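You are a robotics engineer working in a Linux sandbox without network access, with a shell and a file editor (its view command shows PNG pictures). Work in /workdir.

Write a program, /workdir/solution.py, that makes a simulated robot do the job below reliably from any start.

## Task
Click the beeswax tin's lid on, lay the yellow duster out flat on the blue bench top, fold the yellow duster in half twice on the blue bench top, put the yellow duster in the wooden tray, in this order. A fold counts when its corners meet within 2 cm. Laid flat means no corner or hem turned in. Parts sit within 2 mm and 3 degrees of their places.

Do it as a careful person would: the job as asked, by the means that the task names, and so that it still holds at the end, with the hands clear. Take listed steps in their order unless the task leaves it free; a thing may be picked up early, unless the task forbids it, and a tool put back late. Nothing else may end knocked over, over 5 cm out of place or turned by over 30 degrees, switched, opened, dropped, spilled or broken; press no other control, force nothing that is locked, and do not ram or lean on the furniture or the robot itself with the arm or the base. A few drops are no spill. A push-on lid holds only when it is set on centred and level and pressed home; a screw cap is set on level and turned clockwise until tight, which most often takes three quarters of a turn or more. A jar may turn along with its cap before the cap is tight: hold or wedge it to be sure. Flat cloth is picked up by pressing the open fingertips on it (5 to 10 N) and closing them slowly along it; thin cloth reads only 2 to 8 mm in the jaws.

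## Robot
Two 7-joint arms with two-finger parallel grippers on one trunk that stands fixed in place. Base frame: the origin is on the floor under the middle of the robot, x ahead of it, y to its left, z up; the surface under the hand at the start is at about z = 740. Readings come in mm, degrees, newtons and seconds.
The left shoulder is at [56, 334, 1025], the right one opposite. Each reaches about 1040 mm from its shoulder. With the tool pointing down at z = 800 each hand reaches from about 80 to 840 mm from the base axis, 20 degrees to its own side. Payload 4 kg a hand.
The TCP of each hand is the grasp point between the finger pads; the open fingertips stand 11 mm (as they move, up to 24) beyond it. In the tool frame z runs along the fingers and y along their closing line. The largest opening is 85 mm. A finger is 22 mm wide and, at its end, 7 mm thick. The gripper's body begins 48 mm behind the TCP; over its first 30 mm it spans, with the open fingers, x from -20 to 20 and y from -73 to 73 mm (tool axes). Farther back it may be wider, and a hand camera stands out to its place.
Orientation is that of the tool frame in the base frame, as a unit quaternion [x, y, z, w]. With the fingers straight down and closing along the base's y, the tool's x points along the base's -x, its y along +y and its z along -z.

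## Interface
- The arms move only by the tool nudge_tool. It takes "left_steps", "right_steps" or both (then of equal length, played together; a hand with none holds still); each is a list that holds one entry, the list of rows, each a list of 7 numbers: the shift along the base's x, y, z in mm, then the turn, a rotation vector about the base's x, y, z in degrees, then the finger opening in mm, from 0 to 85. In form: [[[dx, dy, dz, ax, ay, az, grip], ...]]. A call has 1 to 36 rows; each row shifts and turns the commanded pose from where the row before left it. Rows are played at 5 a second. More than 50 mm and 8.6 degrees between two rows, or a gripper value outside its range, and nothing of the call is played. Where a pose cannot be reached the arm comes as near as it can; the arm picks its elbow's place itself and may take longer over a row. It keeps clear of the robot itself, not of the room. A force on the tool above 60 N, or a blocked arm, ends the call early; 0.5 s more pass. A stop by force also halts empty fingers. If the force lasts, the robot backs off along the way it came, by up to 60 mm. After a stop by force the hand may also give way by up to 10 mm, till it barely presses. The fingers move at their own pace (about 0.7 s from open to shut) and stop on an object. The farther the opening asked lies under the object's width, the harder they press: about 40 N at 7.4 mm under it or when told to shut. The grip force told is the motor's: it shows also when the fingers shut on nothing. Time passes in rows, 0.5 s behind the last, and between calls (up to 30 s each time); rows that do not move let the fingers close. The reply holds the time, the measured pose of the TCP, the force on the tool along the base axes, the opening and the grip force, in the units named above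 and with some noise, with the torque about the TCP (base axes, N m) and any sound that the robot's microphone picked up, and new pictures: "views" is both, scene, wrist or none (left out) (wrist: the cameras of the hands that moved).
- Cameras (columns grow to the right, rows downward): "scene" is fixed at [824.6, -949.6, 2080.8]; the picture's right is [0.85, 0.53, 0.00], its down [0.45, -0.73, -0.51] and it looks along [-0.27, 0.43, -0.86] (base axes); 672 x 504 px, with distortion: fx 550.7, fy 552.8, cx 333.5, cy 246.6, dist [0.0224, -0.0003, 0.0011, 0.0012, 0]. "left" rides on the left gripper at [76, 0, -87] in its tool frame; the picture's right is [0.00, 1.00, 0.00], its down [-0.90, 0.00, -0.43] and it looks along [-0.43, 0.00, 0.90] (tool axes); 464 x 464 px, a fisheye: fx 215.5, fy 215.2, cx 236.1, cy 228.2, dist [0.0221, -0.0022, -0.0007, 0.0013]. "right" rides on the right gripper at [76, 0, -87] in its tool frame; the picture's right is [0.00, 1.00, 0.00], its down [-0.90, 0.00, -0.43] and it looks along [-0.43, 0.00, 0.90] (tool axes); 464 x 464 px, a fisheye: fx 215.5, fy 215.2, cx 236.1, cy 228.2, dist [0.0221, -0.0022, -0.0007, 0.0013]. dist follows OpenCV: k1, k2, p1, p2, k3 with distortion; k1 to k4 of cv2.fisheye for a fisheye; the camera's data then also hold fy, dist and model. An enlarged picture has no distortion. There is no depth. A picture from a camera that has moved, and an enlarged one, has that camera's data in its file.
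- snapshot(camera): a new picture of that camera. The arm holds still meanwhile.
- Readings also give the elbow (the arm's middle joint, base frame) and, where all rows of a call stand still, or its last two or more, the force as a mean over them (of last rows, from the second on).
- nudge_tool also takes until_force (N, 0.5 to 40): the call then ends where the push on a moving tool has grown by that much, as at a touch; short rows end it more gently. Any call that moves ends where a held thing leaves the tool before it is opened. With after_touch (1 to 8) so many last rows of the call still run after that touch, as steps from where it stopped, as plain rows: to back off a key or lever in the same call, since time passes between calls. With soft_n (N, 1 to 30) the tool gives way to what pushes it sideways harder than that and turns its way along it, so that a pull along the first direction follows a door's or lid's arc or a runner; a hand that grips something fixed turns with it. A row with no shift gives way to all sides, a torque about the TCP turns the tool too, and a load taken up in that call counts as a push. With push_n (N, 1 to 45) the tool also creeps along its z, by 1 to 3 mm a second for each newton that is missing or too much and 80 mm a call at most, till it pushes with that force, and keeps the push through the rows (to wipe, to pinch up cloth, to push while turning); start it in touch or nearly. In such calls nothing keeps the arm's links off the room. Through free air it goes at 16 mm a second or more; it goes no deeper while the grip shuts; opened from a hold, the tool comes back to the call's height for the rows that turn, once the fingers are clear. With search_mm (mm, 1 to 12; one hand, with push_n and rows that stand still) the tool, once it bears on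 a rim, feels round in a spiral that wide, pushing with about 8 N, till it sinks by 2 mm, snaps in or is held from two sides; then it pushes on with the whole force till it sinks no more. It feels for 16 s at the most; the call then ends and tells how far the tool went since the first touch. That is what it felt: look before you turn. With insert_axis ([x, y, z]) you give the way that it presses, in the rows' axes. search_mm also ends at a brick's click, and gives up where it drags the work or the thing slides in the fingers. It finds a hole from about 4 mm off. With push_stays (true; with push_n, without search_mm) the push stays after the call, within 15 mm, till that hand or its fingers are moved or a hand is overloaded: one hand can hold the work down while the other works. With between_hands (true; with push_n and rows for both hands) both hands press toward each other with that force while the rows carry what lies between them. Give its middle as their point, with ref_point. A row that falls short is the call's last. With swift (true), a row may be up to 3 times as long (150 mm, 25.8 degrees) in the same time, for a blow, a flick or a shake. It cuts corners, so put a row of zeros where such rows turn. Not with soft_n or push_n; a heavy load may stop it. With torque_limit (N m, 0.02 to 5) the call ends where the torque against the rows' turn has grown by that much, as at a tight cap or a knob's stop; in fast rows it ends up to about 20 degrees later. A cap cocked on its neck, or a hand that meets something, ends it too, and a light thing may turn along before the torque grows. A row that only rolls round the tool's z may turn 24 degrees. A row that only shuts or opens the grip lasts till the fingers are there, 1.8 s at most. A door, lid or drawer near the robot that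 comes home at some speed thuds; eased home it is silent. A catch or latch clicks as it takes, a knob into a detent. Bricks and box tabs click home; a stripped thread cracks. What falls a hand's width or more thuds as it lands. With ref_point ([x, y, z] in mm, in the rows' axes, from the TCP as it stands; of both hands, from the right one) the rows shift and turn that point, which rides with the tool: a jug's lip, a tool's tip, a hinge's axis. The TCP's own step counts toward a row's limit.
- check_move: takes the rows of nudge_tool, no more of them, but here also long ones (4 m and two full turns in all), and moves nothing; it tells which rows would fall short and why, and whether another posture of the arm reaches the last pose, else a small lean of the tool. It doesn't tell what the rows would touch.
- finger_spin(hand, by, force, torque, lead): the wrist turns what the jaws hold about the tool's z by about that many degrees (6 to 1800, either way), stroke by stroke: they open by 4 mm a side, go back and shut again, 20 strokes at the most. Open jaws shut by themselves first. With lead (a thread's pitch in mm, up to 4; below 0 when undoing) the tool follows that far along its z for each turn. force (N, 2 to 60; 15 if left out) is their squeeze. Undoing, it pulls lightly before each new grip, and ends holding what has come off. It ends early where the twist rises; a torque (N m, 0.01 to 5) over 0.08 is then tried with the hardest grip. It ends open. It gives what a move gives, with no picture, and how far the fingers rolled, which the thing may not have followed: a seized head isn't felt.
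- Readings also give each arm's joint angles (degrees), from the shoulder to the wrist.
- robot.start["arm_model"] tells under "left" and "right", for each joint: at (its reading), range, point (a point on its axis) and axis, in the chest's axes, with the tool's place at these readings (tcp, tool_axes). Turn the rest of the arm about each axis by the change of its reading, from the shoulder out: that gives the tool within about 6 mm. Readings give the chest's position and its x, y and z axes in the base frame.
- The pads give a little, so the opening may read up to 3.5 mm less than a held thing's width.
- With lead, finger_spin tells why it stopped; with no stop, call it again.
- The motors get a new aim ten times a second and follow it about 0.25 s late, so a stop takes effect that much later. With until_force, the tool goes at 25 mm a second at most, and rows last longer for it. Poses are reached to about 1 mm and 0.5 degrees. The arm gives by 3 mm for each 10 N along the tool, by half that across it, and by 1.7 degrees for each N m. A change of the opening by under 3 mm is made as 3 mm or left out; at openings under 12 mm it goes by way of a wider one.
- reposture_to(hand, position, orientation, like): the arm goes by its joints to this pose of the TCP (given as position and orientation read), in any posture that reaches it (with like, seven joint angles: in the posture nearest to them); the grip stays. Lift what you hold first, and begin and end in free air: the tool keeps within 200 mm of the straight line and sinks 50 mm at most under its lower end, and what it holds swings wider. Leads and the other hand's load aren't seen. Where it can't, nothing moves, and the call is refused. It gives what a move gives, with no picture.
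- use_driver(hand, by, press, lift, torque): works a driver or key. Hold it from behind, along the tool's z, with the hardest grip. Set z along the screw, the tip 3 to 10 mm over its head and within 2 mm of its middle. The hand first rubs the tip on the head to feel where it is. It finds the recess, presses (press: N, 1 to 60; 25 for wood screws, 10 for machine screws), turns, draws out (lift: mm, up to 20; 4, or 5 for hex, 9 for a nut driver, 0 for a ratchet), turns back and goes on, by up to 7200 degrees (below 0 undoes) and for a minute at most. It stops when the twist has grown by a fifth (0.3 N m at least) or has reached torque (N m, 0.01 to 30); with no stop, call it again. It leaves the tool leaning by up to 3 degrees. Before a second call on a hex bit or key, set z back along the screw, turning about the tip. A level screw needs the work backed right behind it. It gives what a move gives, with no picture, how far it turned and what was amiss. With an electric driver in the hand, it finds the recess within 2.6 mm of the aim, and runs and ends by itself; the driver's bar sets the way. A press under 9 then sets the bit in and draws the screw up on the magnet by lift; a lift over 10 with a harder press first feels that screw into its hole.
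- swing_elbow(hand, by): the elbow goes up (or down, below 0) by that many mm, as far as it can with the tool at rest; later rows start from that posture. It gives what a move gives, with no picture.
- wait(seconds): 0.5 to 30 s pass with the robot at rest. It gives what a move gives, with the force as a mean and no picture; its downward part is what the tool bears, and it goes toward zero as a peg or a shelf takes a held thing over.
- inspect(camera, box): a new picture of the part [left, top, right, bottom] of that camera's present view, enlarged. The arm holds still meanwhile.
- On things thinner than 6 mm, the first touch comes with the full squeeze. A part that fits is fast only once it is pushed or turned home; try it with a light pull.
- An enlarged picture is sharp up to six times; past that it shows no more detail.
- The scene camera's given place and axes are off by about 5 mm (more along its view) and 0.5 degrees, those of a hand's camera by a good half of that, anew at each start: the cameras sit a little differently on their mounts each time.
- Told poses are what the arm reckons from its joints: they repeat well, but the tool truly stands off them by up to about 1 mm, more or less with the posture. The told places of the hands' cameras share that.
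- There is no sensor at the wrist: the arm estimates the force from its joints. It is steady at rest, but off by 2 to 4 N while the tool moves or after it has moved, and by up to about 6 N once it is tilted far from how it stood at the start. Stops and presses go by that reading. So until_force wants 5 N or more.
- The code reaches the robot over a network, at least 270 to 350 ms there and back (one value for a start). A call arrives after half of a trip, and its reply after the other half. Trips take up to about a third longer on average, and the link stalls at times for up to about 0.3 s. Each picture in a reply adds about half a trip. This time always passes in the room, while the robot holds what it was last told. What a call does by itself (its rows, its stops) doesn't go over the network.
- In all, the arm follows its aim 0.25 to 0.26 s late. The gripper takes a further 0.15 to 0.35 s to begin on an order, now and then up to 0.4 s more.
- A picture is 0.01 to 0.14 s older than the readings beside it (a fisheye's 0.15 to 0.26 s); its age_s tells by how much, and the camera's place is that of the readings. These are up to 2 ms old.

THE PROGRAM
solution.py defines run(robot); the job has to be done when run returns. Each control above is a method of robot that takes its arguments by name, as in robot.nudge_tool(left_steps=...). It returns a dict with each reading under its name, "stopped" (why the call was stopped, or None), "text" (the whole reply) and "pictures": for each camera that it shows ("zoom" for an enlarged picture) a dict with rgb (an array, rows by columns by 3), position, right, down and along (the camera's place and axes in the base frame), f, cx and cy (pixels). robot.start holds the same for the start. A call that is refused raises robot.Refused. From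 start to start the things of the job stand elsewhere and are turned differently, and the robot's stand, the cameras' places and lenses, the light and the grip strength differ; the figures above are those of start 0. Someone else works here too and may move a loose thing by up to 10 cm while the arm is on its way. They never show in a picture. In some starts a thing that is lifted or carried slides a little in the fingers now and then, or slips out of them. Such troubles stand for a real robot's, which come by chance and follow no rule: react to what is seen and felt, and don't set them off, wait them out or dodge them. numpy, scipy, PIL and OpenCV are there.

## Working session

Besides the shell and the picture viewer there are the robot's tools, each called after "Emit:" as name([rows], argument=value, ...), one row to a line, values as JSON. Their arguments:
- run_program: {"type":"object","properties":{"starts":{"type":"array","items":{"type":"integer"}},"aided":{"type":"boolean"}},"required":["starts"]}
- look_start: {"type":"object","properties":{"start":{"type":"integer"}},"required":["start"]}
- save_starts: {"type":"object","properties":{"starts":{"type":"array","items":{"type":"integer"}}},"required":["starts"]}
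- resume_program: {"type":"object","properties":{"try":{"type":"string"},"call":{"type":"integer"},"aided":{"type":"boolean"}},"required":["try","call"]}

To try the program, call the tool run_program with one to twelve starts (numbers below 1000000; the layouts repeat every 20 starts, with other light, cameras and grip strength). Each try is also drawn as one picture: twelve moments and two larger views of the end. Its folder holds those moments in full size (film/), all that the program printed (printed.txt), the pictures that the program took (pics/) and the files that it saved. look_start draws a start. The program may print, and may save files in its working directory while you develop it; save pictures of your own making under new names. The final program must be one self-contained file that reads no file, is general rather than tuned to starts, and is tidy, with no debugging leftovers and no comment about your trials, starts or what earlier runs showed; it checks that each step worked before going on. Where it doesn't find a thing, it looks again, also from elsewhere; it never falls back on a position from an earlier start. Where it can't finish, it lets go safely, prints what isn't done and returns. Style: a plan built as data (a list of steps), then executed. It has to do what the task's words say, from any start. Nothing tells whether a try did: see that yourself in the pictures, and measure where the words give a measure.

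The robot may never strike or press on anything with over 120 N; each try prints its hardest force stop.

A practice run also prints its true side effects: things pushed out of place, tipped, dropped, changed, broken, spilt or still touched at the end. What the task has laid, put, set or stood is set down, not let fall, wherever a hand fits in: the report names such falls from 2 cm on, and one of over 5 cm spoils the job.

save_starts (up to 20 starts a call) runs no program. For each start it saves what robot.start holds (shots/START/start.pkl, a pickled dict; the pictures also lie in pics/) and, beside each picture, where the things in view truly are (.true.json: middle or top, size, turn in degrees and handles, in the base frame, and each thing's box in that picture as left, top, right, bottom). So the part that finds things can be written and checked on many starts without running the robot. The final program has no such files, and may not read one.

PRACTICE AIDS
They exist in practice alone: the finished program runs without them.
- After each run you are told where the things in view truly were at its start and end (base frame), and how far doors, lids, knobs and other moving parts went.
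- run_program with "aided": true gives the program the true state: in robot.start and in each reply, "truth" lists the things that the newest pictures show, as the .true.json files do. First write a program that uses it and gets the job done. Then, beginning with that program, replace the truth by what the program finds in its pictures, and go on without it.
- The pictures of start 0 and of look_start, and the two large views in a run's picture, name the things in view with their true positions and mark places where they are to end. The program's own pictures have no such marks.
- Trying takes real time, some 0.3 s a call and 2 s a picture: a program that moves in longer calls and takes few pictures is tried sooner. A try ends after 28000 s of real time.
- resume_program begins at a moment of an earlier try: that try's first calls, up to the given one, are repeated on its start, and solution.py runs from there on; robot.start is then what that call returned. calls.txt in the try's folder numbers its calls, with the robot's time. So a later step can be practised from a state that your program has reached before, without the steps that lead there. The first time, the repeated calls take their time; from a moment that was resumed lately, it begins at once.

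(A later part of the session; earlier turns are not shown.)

Emit:
run_program(starts=[76,77,78,79,80,81,82,83,84,85,86,87], aided=true)

```text
start 76: the program ran to its end; ended at 863 s after 462 calls; force stops 0; side effects: none; picture: runs/054_start76/film.png
truly, at the start (base frame, mm): beeswax tin middle [340.0, 213.0, 754.0], turned 160.0 degrees; beeswax lid middle [312.0, 500.0, 745.0], turned -87.0 degrees; yellow duster middle [403.0, -27.0, 762.0], its own corners [[433.0, 21.0, 741.0], [518.0, -45.0, 750.0], [385.0, -5.0, 790.0], [314.0, 52.0, 741.0]], 21% lying open; blue bench top top [578.0, -10.0, 740.0], turned -90.0 degrees; duster tray top [445.0, -406.0, 745.0], turned -87.0 degrees; pink t-shirt middle [748.0, 425.0, 776.0], its own corners (two of the hem, then the upper outer ends) [[678.0, 423.0, 746.0], [739.0, 424.0, 746.0], [778.0, 329.0, 745.0], [691.0, 506.0, 749.0]], the middle of its top edge [833.0, 427.0, 747.0], 19% lying open; wash basket middle [743.0, 420.0, 777.0], turned -90.0 degrees
truly, at the end (base frame, mm): beeswax tin middle [341.0, 213.0, 754.0], turned 160.0 degrees; beeswax lid middle [341.0, 213.0, 764.0], turned 176.0 degrees; yellow duster middle [445.0, -421.0, 753.0], its own corners [[517.0, -337.0, 751.0], [521.0, -345.0, 748.0], [523.0, -342.0, 750.0], [516.0, -337.0, 750.0]], 24% lying open; blue bench top top [578.0, -10.0, 740.0], turned -90.0 degrees; duster tray top [445.0, -407.0, 745.0], turned -87.0 degrees; wooden tray middle [445.0, -407.0, 755.0], turned -87.0 degrees; folded pink t-shirt middle [705.0, -435.0, 771.0], turned -89.0 degrees; folded pink t-shirt middle [715.0, -431.0, 750.0], turned -91.0 degrees; pink t-shirt middle [748.0, 425.0, 776.0], its own corners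 (two of the hem, then the upper outer ends) [[678.0, 423.0, 746.0], [739.0, 424.0, 746.0], [778.0, 329.0, 745.0], [691.0, 506.0, 749.0]], the middle of its top edge [833.0, 427.0, 747.0], 19% lying open
square the duster's corners: once more
lay the duster out flat: the pinch did not take the cloth well
Done.

start 77: the program ran to its end; ended at 807 s after 424 calls; force stops 0; side effects: none; picture: runs/054_start77/film.png
truly, at the start (base frame, mm): beeswax tin middle [535.0, 255.0, 754.0], turned -11.0 degrees; beeswax lid middle [397.0, 353.0, 745.0], turned -8.0 degrees; yellow duster middle [372.0, 15.0, 763.0], its own corners [[417.0, 42.0, 741.0], [484.0, -14.0, 747.0], [356.0, 56.0, 796.0], [294.0, 86.0, 741.0]], 21% lying open; blue bench top top [578.0, -10.0, 740.0], turned -90.0 degrees; duster tray top [438.0, -425.0, 745.0], turned -96.0 degrees; pink t-shirt middle [748.0, 425.0, 776.0], its own corners (two of the hem, then the upper outer ends) [[678.0, 423.0, 746.0], [739.0, 424.0, 746.0], [778.0, 329.0, 745.0], [691.0, 506.0, 749.0]], the middle of its top edge [833.0, 427.0, 747.0], 19% lying open; wash basket middle [743.0, 420.0, 777.0], turned -90.0 degrees
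truly, at the end (base frame, mm): beeswax tin middle [538.0, 253.0, 754.0], turned -8.0 degrees; beeswax lid middle [538.0, 253.0, 764.0], turned -66.0 degrees; yellow duster middle [640.0, -56.0, 745.0], its own corners [[700.0, 102.0, 752.0], [685.0, 90.0, 747.0], [699.0, -238.0, 767.0], [544.0, -91.0, 741.0]], 50% lying open; blue bench top top [578.0, -10.0, 740.0], turned -90.0 degrees; duster tray top [438.0, -425.0, 745.0], turned -96.0 degrees; wooden tray middle [438.0, -425.0, 755.0], turned -96.0 degrees; folded pink t-shirt middle [705.0, -435.0, 771.0], turned -89.0 degrees; folded pink t-shirt middle [715.0, -431.0, 750.0], turned -91.0 degrees
square the duster's corners: once more
CAP

start 78: the program ran to its end; ended at 629 s after 346 calls; force stops 0; side effects: none; picture: runs/054_start78/film.png
truly, at the start (base frame, mm): beeswax tin middle [479.0, 58.0, 754.0], turned -7.0 degrees; beeswax lid middle [373.0, 224.0, 745.0], turned 149.0 degrees; yellow duster middle [364.0, -115.0, 763.0], its own corners [[398.0, -60.0, 741.0], [469.0, -160.0, 741.0], [348.0, -73.0, 792.0], [336.0, -38.0, 741.0]], 21% lying open; blue bench top top [578.0, -60.0, 740.0], turned -90.0 degrees; duster tray top [415.0, -485.0, 745.0], turned -89.0 degrees; pink t-shirt middle [748.0, 375.0, 776.0], its own corners (two of the hem, then the upper outer ends) [[678.0, 373.0, 746.0], [739.0, 374.0, 746.0], [778.0, 279.0, 745.0], [691.0, 456.0, 749.0]], the middle of its top edge [833.0, 377.0, 747.0], 19% lying open; wash basket middle [743.0, 370.0, 777.0], turned -90.0 degrees
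truly, at the end (base frame, mm): beeswax tin middle [481.0, 59.0, 754.0], turned -7.0 degrees; beeswax lid middle [481.0, 59.0, 764.0], turned 92.0 degrees; yellow duster middle [412.0, -487.0, 750.0], its own corners [[494.0, -409.0, 756.0], [493.0, -410.0, 754.0], [488.0, -408.0, 747.0], [487.0, -411.0, 746.0]], 25% lying open; blue bench top top [578.0, -60.0, 740.0], turned -90.0 degrees; duster tray top [415.0, -485.0, 745.0], turned -89.0 degrees; wooden tray middle [415.0, -485.0, 755.0], turned -89.0 degrees; folded pink t-shirt middle [705.0, -485.0, 771.0], turned -89.0 degrees; folded pink t-shirt middle [715.0, -481.0, 750.0], turned -91.0 degrees
lay the duster out flat: the pinch did not take the cloth well
Done.

start 79: the program ran to its end; ended at 494 s after 361 calls; force stops 0; side effects: none; picture: runs/054_start79/film.png
truly, at the start (base frame, mm): beeswax tin middle [532.0, 132.0, 754.0], turned -60.0 degrees; beeswax lid middle [500.0, 339.0, 745.0], turned 3.0 degrees; yellow duster middle [554.0, -114.0, 760.0], its own corners [[596.0, -47.0, 741.0], [672.0, -144.0, 741.0], [540.0, -84.0, 791.0], [520.0, -49.0, 741.0]], 21% lying open; blue bench top top [728.0, -60.0, 740.0], turned -90.0 degrees; duster tray top [588.0, -475.0, 745.0], turned -97.0 degrees
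truly, at the end (base frame, mm): beeswax tin middle [534.0, 132.0, 754.0], turned -59.0 degrees; beeswax lid middle [534.0, 132.0, 764.0], turned -20.0 degrees; yellow duster middle [532.0, -89.0, 734.0], its own corners [[695.0, -252.0, 741.0], [431.0, -250.0, 680.0], [401.0, 55.0, 669.0], [680.0, 83.0, 741.0]], 81% lying open; blue bench top top [728.0, -60.0, 740.0], turned -90.0 degrees; duster tray top [588.0, -475.0, 745.0], turned -97.0 degrees; wooden tray middle [588.0, -475.0, 755.0], turned -97.0 degrees
er out flat: an arm fell short of its goal
lay the duster out flat: an arm fell short of its goal
lay the duster out flat: an arm fell short of its goal
lay the duster out flat: an arm fell short of its goal
lay the duster out flat: an arm fell short of its goal
lay the duster out flat: an arm fell short of its goal
lay the duster out flat: an arm fell short of its goal
lay the duster out flat: an arm fell short of its goal
lay the duster out flat: an arm fell short of its goal
lay the duster out flat: an arm fell short of its goal
lay the duster out flat: an arm fell short of its goal
lay the duster out flat: an arm fell short of its goal
lay the duster out flat: an arm fell short of its goal
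lay the duster out flat: an arm fell short of its goal
lay the duster out flat: an arm fell short of its goal
lay the duster out flat: an arm fell short of its goal
lay the duster out flat: an arm fell short of its goal
lay the duster out flat: an arm fell short of its goal
lay the duster out flat: an arm fell short of its goal
lay the duster out flat: an arm fell short of its goal
lay the duster out flat: an arm fell short of its goal
lay the duster out flat: an arm fell short of its goal
lay the duster out flat: an arm fell short of its goal
lay the duster out flat: an arm fell short of its goal
lay the duster out flat: an arm fell short of its goal
lay the duster out flat: an arm fell short of its goal
lay the duster out flat: an arm fell short of its goal
lay the duster out flat: an arm fell short of its goal
lay the duster out flat: an arm fell short of its goal
lay the duster out flat: an arm fell short of its goal
lay the duster out flat: an arm fell short of its goal
lay the duster out flat: an arm fell short of its goal
lay the duster out flat: an arm fell short of its goal
lay the duster out flat: an arm fell short of its goal
lay the duster out flat: an arm fell short of its goal
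lay the duster out flat: an arm fell short of its goal
lay the duster out flat: an arm fell short of its goal
lay the duster out flat: an arm fell short of its goal
lay the duster out flat: an arm fell short of its goal
lay the duster out flat: an arm fell short of its goal
lay the duster out flat: an arm fell short of its goal
lay the duster out flat: an arm fell short of its goal
lay the duster out flat: an arm fell short of its goal
Not done: lay the duster out flat; fold the duster in half; fold the duster in half again; put the duster in the tray; square the duster's corners

start 80: the program ran to its end; ended at 217 s after 138 calls; force stops 0; side effects: none; picture: runs/054_start80/film.png
truly, at the start (base frame, mm): beeswax tin middle [400.0, 65.0, 754.0], turned -149.0 degrees; beeswax lid middle [342.0, 334.0, 745.0], turned -174.0 degrees; yellow duster middle [342.0, -72.0, 762.0], its own corners [[388.0, -55.0, 741.0], [457.0, -100.0, 750.0], [348.0, -43.0, 794.0], [301.0, -14.0, 741.0]], 21% lying open; blue bench top top [528.0, -60.0, 740.0], turned -90.0 degrees; duster tray top [391.0, -471.0, 745.0], turned -87.0 degrees; pink t-shirt middle [698.0, 376.0, 776.0], its own corners (two of the hem, then the upper outer ends) [[628.0, 373.0, 746.0], [689.0, 374.0, 746.0], [728.0, 279.0, 745.0], [641.0, 456.0, 749.0]], the middle of its top edge [783.0, 377.0, 747.0], 19% lying open; wash basket middle [693.0, 370.0, 777.0], turned -90.0 degrees
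truly, at the end (base frame, mm): beeswax tin middle [400.0, 65.0, 754.0], turned -149.0 degrees; beeswax lid middle [303.0, 195.0, 745.0], turned -125.0 degrees; yellow duster middle [342.0, -72.0, 762.0], its own corners [[388.0, -55.0, 741.0], [457.0, -100.0, 750.0], [348.0, -43.0, 794.0], [301.0, -14.0, 741.0]], 21% lying open; blue bench top top [528.0, -60.0, 740.0], turned -90.0 degrees; duster tray top [391.0, -471.0, 745.0], turned -87.0 degrees; wooden tray middle [391.0, -471.0, 755.0], turned -87.0 degrees; folded pink t-shirt middle [655.0, -484.0, 771.0], turned -89.0 degrees; folded pink t-shirt middle [665.0, -480.0, 750.0], turned -91.0 degrees; pink t-shirt middle [698.0, 376.0, 776.0], its own corners (two of the hem, then the upper outer ends) [[628.0, 373.0, 746.0], [689.0, 374.0, 746.0], [728.0, 279.0, 745.0], [641.0, 456.0, 749.0]], the middle of its top edge [783.0, 377.0, 747.0], 19% lying open; wash basket middle [693.0, 370.0, 777.0], turned -90.0 degrees
click the tin's lid on: the tin or its lid is not where it was seen
click the tin's lid on: the tin or its lid is not where it was seen
click the tin's lid on: the lid is nowhere to be seen
click the tin's lid on: the lid is nowhere to be seen
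click the tin's lid on: the lid is nowhere to be seen
click the tin's lid on: the lid is nowhere to be seen
click the tin's lid on: the lid is nowhere to be seen
click the tin's lid on: the lid is nowhere to be seen
Not done: click the tin's lid on; lay the duster out flat; fold the duster in half; fold the duster in half again; put the duster in the tray; square the duster's corners

start 81: the program ran to its end; ended at 833 s after 437 calls; force stops 0; side effects: none; picture: runs/054_start81/film.png
truly, at the start (base frame, mm): beeswax tin middle [406.0, 382.0, 754.0], turned -22.0 degrees; beeswax lid middle [425.0, 507.0, 745.0], turned -43.0 degrees; yellow duster middle [431.0, -94.0, 761.0], its own corners [[470.0, -40.0, 741.0], [548.0, -124.0, 747.0], [393.0, -53.0, 784.0], [352.0, -19.0, 741.0]], 22% lying open; blue bench top top [628.0, -10.0, 740.0], turned -90.0 degrees; duster tray top [483.0, -325.0, 745.0], turned -95.0 degrees
truly, at the end (base frame, mm): beeswax tin middle [407.0, 382.0, 754.0], turned -22.0 degrees; beeswax lid middle [407.0, 382.0, 764.0], turned -61.0 degrees; yellow duster middle [503.0, 50.0, 749.0], its own corners [[452.0, -170.0, 743.0], [523.0, 58.0, 741.0], [536.0, 243.0, 741.0], [583.0, 2.0, 764.0]], 48% lying open; blue bench top top [628.0, -10.0, 740.0], turned -90.0 degrees; duster tray top [483.0, -325.0, 745.0], turned -95.0 degrees; wooden tray middle [483.0, -325.0, 755.0], turned -95.0 degrees
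square the duster's corners: once more
CAP

start 82: the program ran to its end; ended at 836 s after 448 calls; force stops 0; side effects: none; picture: runs/054_start82/film.png
truly, at the start (base frame, mm): beeswax tin middle [595.0, 121.0, 754.0], turned 84.0 degrees; beeswax lid middle [478.0, 414.0, 745.0], turned -96.0 degrees; yellow duster middle [505.0, -70.0, 763.0], its own corners [[553.0, -32.0, 741.0], [623.0, -86.0, 752.0], [476.0, -38.0, 794.0], [430.0, 15.0, 741.0]], 21% lying open; blue bench top top [678.0, -60.0, 740.0], turned -90.0 degrees; duster tray top [531.0, -469.0, 745.0], turned -96.0 degrees; pink t-shirt middle [848.0, 376.0, 776.0], its own corners (two of the hem, then the upper outer ends) [[778.0, 373.0, 746.0], [839.0, 374.0, 746.0], [878.0, 279.0, 745.0], [791.0, 456.0, 749.0]], the middle of its top edge [933.0, 377.0, 747.0], 19% lying open; wash basket middle [843.0, 370.0, 777.0], turned -90.0 degrees
truly, at the end (base frame, mm): beeswax tin middle [598.0, 120.0, 754.0], turned 83.0 degrees; beeswax lid middle [598.0, 120.0, 764.0], turned -121.0 degrees; yellow duster middle [623.0, -84.0, 751.0], its own corners [[531.0, -48.0, 759.0], [749.0, -181.0, 746.0], [713.0, -118.0, 741.0], [558.0, 13.0, 774.0]], 31% lying open; blue bench top top [678.0, -60.0, 740.0], turned -90.0 degrees; duster tray top [531.0, -469.0, 745.0], turned -96.0 degrees; wooden tray middle [531.0, -469.0, 755.0], turned -96.0 degrees
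click the tin's lid on: the tin or its lid is not where it was seen
square the duster's corners: once more
lay the duster out flat: stopped in row 6 (left hand): the arm was blocked (arm near the other arm); the commanded pose is now the measured one
CAP

start 83: the program ran to its end; ended at 918 s after 477 calls; force stops 0; side effects: none; picture: runs/054_start83/film.png
truly, at the start (base frame, mm): beeswax tin middle [380.0, 350.0, 754.0], turned -36.0 degrees; beeswax lid middle [357.0, 452.0, 745.0], turned -20.0 degrees; yellow duster middle [407.0, -17.0, 760.0], its own corners [[459.0, 17.0, 741.0], [531.0, -26.0, 748.0], [340.0, 8.0, 783.0], [308.0, 40.0, 741.0]], 22% lying open; blue bench top top [578.0, -10.0, 740.0], turned -90.0 degrees; duster tray top [427.0, -437.0, 745.0], turned -91.0 degrees; pink t-shirt middle [748.0, 426.0, 776.0], its own corners (two of the hem, then the upper outer ends) [[678.0, 423.0, 746.0], [739.0, 424.0, 746.0], [778.0, 329.0, 745.0], [691.0, 506.0, 749.0]], the middle of its top edge [833.0, 427.0, 747.0], 19% lying open
truly, at the end (base frame, mm): beeswax tin middle [383.0, 351.0, 754.0], turned -36.0 degrees; beeswax lid middle [383.0, 351.0, 764.0], turned -48.0 degrees; yellow duster middle [433.0, -404.0, 751.0], its own corners [[511.0, -323.0, 748.0], [443.0, -353.0, 748.0], [514.0, -333.0, 752.0], [514.0, -324.0, 746.0]], 25% lying open; blue bench top top [578.0, -10.0, 740.0], turned -90.0 degrees; duster tray top [427.0, -437.0, 745.0], turned -91.0 degrees; wooden tray middle [427.0, -437.0, 755.0], turned -91.0 degrees; folded pink t-shirt middle [705.0, -434.0, 771.0], turned -89.0 degrees; folded pink t-shirt middle [715.0, -430.0, 750.0], turned -91.0 degrees; pink t-shirt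 middle [748.0, 426.0, 776.0], its own corners (two of the hem, then the upper outer ends) [[678.0, 423.0, 746.0], [739.0, 424.0, 746.0], [778.0, 329.0, 745.0], [691.0, 506.0, 749.0]], the middle of its top edge [833.0, 427.0, 747.0], 19% lying open
square the duster's corners: once more
Done.

start 84: the program ran to its end; ended at 805 s after 543 calls; force stops 0; side effects: none; picture: runs/054_start84/film.png
truly, at the start (base frame, mm): beeswax tin middle [323.0, 221.0, 754.0], turned -9.0 degrees; beeswax lid middle [322.0, 316.0, 745.0], turned -171.0 degrees; yellow duster middle [310.0, -59.0, 762.0], its own corners [[353.0, -1.0, 741.0], [420.0, -91.0, 743.0], [278.0, -15.0, 786.0], [219.0, 17.0, 756.0]], 21% lying open; blue bench top top [528.0, -60.0, 740.0], turned -90.0 degrees; duster tray top [388.0, -473.0, 745.0], turned -96.0 degrees; pink t-shirt middle [698.0, 375.0, 776.0], its own corners (two of the hem, then the upper outer ends) [[628.0, 373.0, 746.0], [689.0, 374.0, 746.0], [728.0, 279.0, 745.0], [641.0, 456.0, 749.0]], the middle of its top edge [783.0, 377.0, 747.0], 19% lying open; wash basket middle [693.0, 370.0, 777.0], turned -90.0 degrees
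truly, at the end (base frame, mm): beeswax tin middle [323.0, 220.0, 754.0], turned -9.0 degrees; beeswax lid middle [323.0, 220.0, 764.0], turned 169.0 degrees; yellow duster middle [325.0, -187.0, 732.0], its own corners [[465.0, -356.0, 758.0], [223.0, -327.0, 656.0], [214.0, -6.0, 683.0], [501.0, -39.0, 741.0]], 79% lying open; blue bench top top [528.0, -60.0, 740.0], turned -90.0 degrees; duster tray top [388.0, -473.0, 745.0], turned -96.0 degrees; wooden tray middle [388.0, -473.0, 755.0], turned -96.0 degrees; folded pink t-shirt middle [655.0, -485.0, 771.0], turned -89.0 degrees; folded pink t-shirt middle [665.0, -481.0, 750.0], turned -91.0 degrees
lay the duster out flat: something hard lies under the fingers
lay the duster out flat: something hard lies under the fingers
lay the duster out flat: something hard lies under the fingers
lay the duster out flat: something hard lies under the fingers
lay the duster out flat: something hard lies under the fingers
lay the duster out flat: something hard lies under the fingers
lay the duster out flat: something hard lies under the fingers
lay the duster out flat: something hard lies under the fingers
lay the duster out flat: something hard lies under the fingers
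lay the duster out flat: something hard lies under the fingers
lay the duster out flat: something hard lies under the fingers
lay the duster out flat: something hard lies under the fingers
lay the duster out flat: something hard lies under the fingers
lay the duster out flat: something hard lies under the fingers
lay the duster out flat: something hard lies under the fingers
lay the duster out flat: something hard lies under the fingers
lay the duster out flat: something hard lies under the fingers
lay the duster out flat: something hard lies under the fingers
lay the duster out flat: something hard lies under the fingers
lay the duster out flat: something hard lies under the fingers
lay the duster out flat: something hard lies under the fingers
lay the duster out flat: something hard lies under the fingers
lay the duster out flat: something hard lies under the fingers
CAP

start 85: the program ran to its end; ended at 816 s after 425 calls; force stops 0; side effects: none; picture: runs/054_start85/film.png
truly, at the start (base frame, mm): beeswax tin middle [448.0, 374.0, 754.0], turned 67.0 degrees; beeswax lid middle [430.0, 583.0, 745.0], turned 178.0 degrees; yellow duster middle [398.0, -13.0, 760.0], its own corners [[438.0, 36.0, 741.0], [511.0, -43.0, 741.0], [371.0, 24.0, 782.0], [320.0, 69.0, 710.0]], 22% lying open; blue bench top top [628.0, 40.0, 740.0], turned -90.0 degrees; duster tray top [489.0, -358.0, 745.0], turned -94.0 degrees
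truly, at the end (base frame, mm): beeswax tin middle [449.0, 374.0, 754.0], turned 67.0 degrees; beeswax lid middle [449.0, 374.0, 764.0], turned 151.0 degrees; yellow duster middle [464.0, 47.0, 744.0], its own corners [[397.0, 131.0, 741.0], [394.0, 129.0, 742.0], [374.0, 119.0, 741.0], [383.0, 122.0, 745.0]], 27% lying open; blue bench top top [628.0, 40.0, 740.0], turned -90.0 degrees; duster tray top [489.0, -358.0, 745.0], turned -94.0 degrees; wooden tray middle [489.0, -358.0, 755.0], turned -94.0 degrees
lay the duster out flat: the pinch did not take the cloth well
square the duster's corners: once more
CAP

start 86: the program ran to its end; ended at 803 s after 448 calls; force stops 0; side effects: none; picture: runs/054_start86/film.png
truly, at the start (base frame, mm): beeswax tin middle [473.0, 363.0, 754.0], turned -121.0 degrees; beeswax lid middle [441.0, 494.0, 745.0], turned 70.0 degrees; yellow duster middle [495.0, -76.0, 761.0], its own corners [[550.0, -58.0, 741.0], [607.0, -109.0, 741.0], [477.0, -41.0, 789.0], [414.0, 11.0, 741.0]], 23% lying open; blue bench top top [678.0, -10.0, 740.0], turned -90.0 degrees; duster tray top [523.0, -404.0, 745.0], turned -95.0 degrees
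truly, at the end (base frame, mm): beeswax tin middle [474.0, 362.0, 754.0], turned -120.0 degrees; beeswax lid middle [474.0, 362.0, 764.0], turned 57.0 degrees; yellow duster middle [567.0, 154.0, 751.0], its own corners [[499.0, 117.0, 755.0], [615.0, 186.0, 741.0], [394.0, 103.0, 751.0], [599.0, 351.0, 755.0]], 46% lying open; blue bench top top [678.0, -10.0, 740.0], turned -90.0 degrees; duster tray top [532.0, -401.0, 745.0], turned -96.0 degrees; wooden tray middle [532.0, -401.0, 755.0], turned -96.0 degrees
lay the duster out flat: the pinch did not take the cloth well
square the duster's corners: once more
CAP

start 87: the program ran to its end; ended at 831 s after 441 calls; force stops 0; side effects: none; picture: runs/054_start87/film.png
truly, at the start (base frame, mm): beeswax tin middle [493.0, 283.0, 754.0], turned -9.0 degrees; beeswax lid middle [410.0, 443.0, 745.0], turned 58.0 degrees; yellow duster middle [425.0, -65.0, 759.0], its own corners [[462.0, -9.0, 741.0], [544.0, -85.0, 741.0], [397.0, -26.0, 789.0], [397.0, 21.0, 741.0]], 22% lying open; blue bench top top [628.0, -10.0, 740.0], turned -90.0 degrees; duster tray top [492.0, -460.0, 745.0], turned -91.0 degrees
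truly, at the end (base frame, mm): beeswax tin middle [495.0, 282.0, 754.0], turned -8.0 degrees; beeswax lid middle [495.0, 282.0, 764.0], turned 49.0 degrees; yellow duster middle [460.0, 6.0, 744.0], its own corners [[391.0, 87.0, 741.0], [390.0, 88.0, 743.0], [362.0, 72.0, 741.0], [376.0, 80.0, 746.0]], 28% lying open; blue bench top top [628.0, -10.0, 740.0], turned -90.0 degrees; duster tray top [492.0, -460.0, 745.0], turned -91.0 degrees; wooden tray middle [492.0, -460.0, 755.0], turned -91.0 degrees
square the duster's corners: once more
CAP
```

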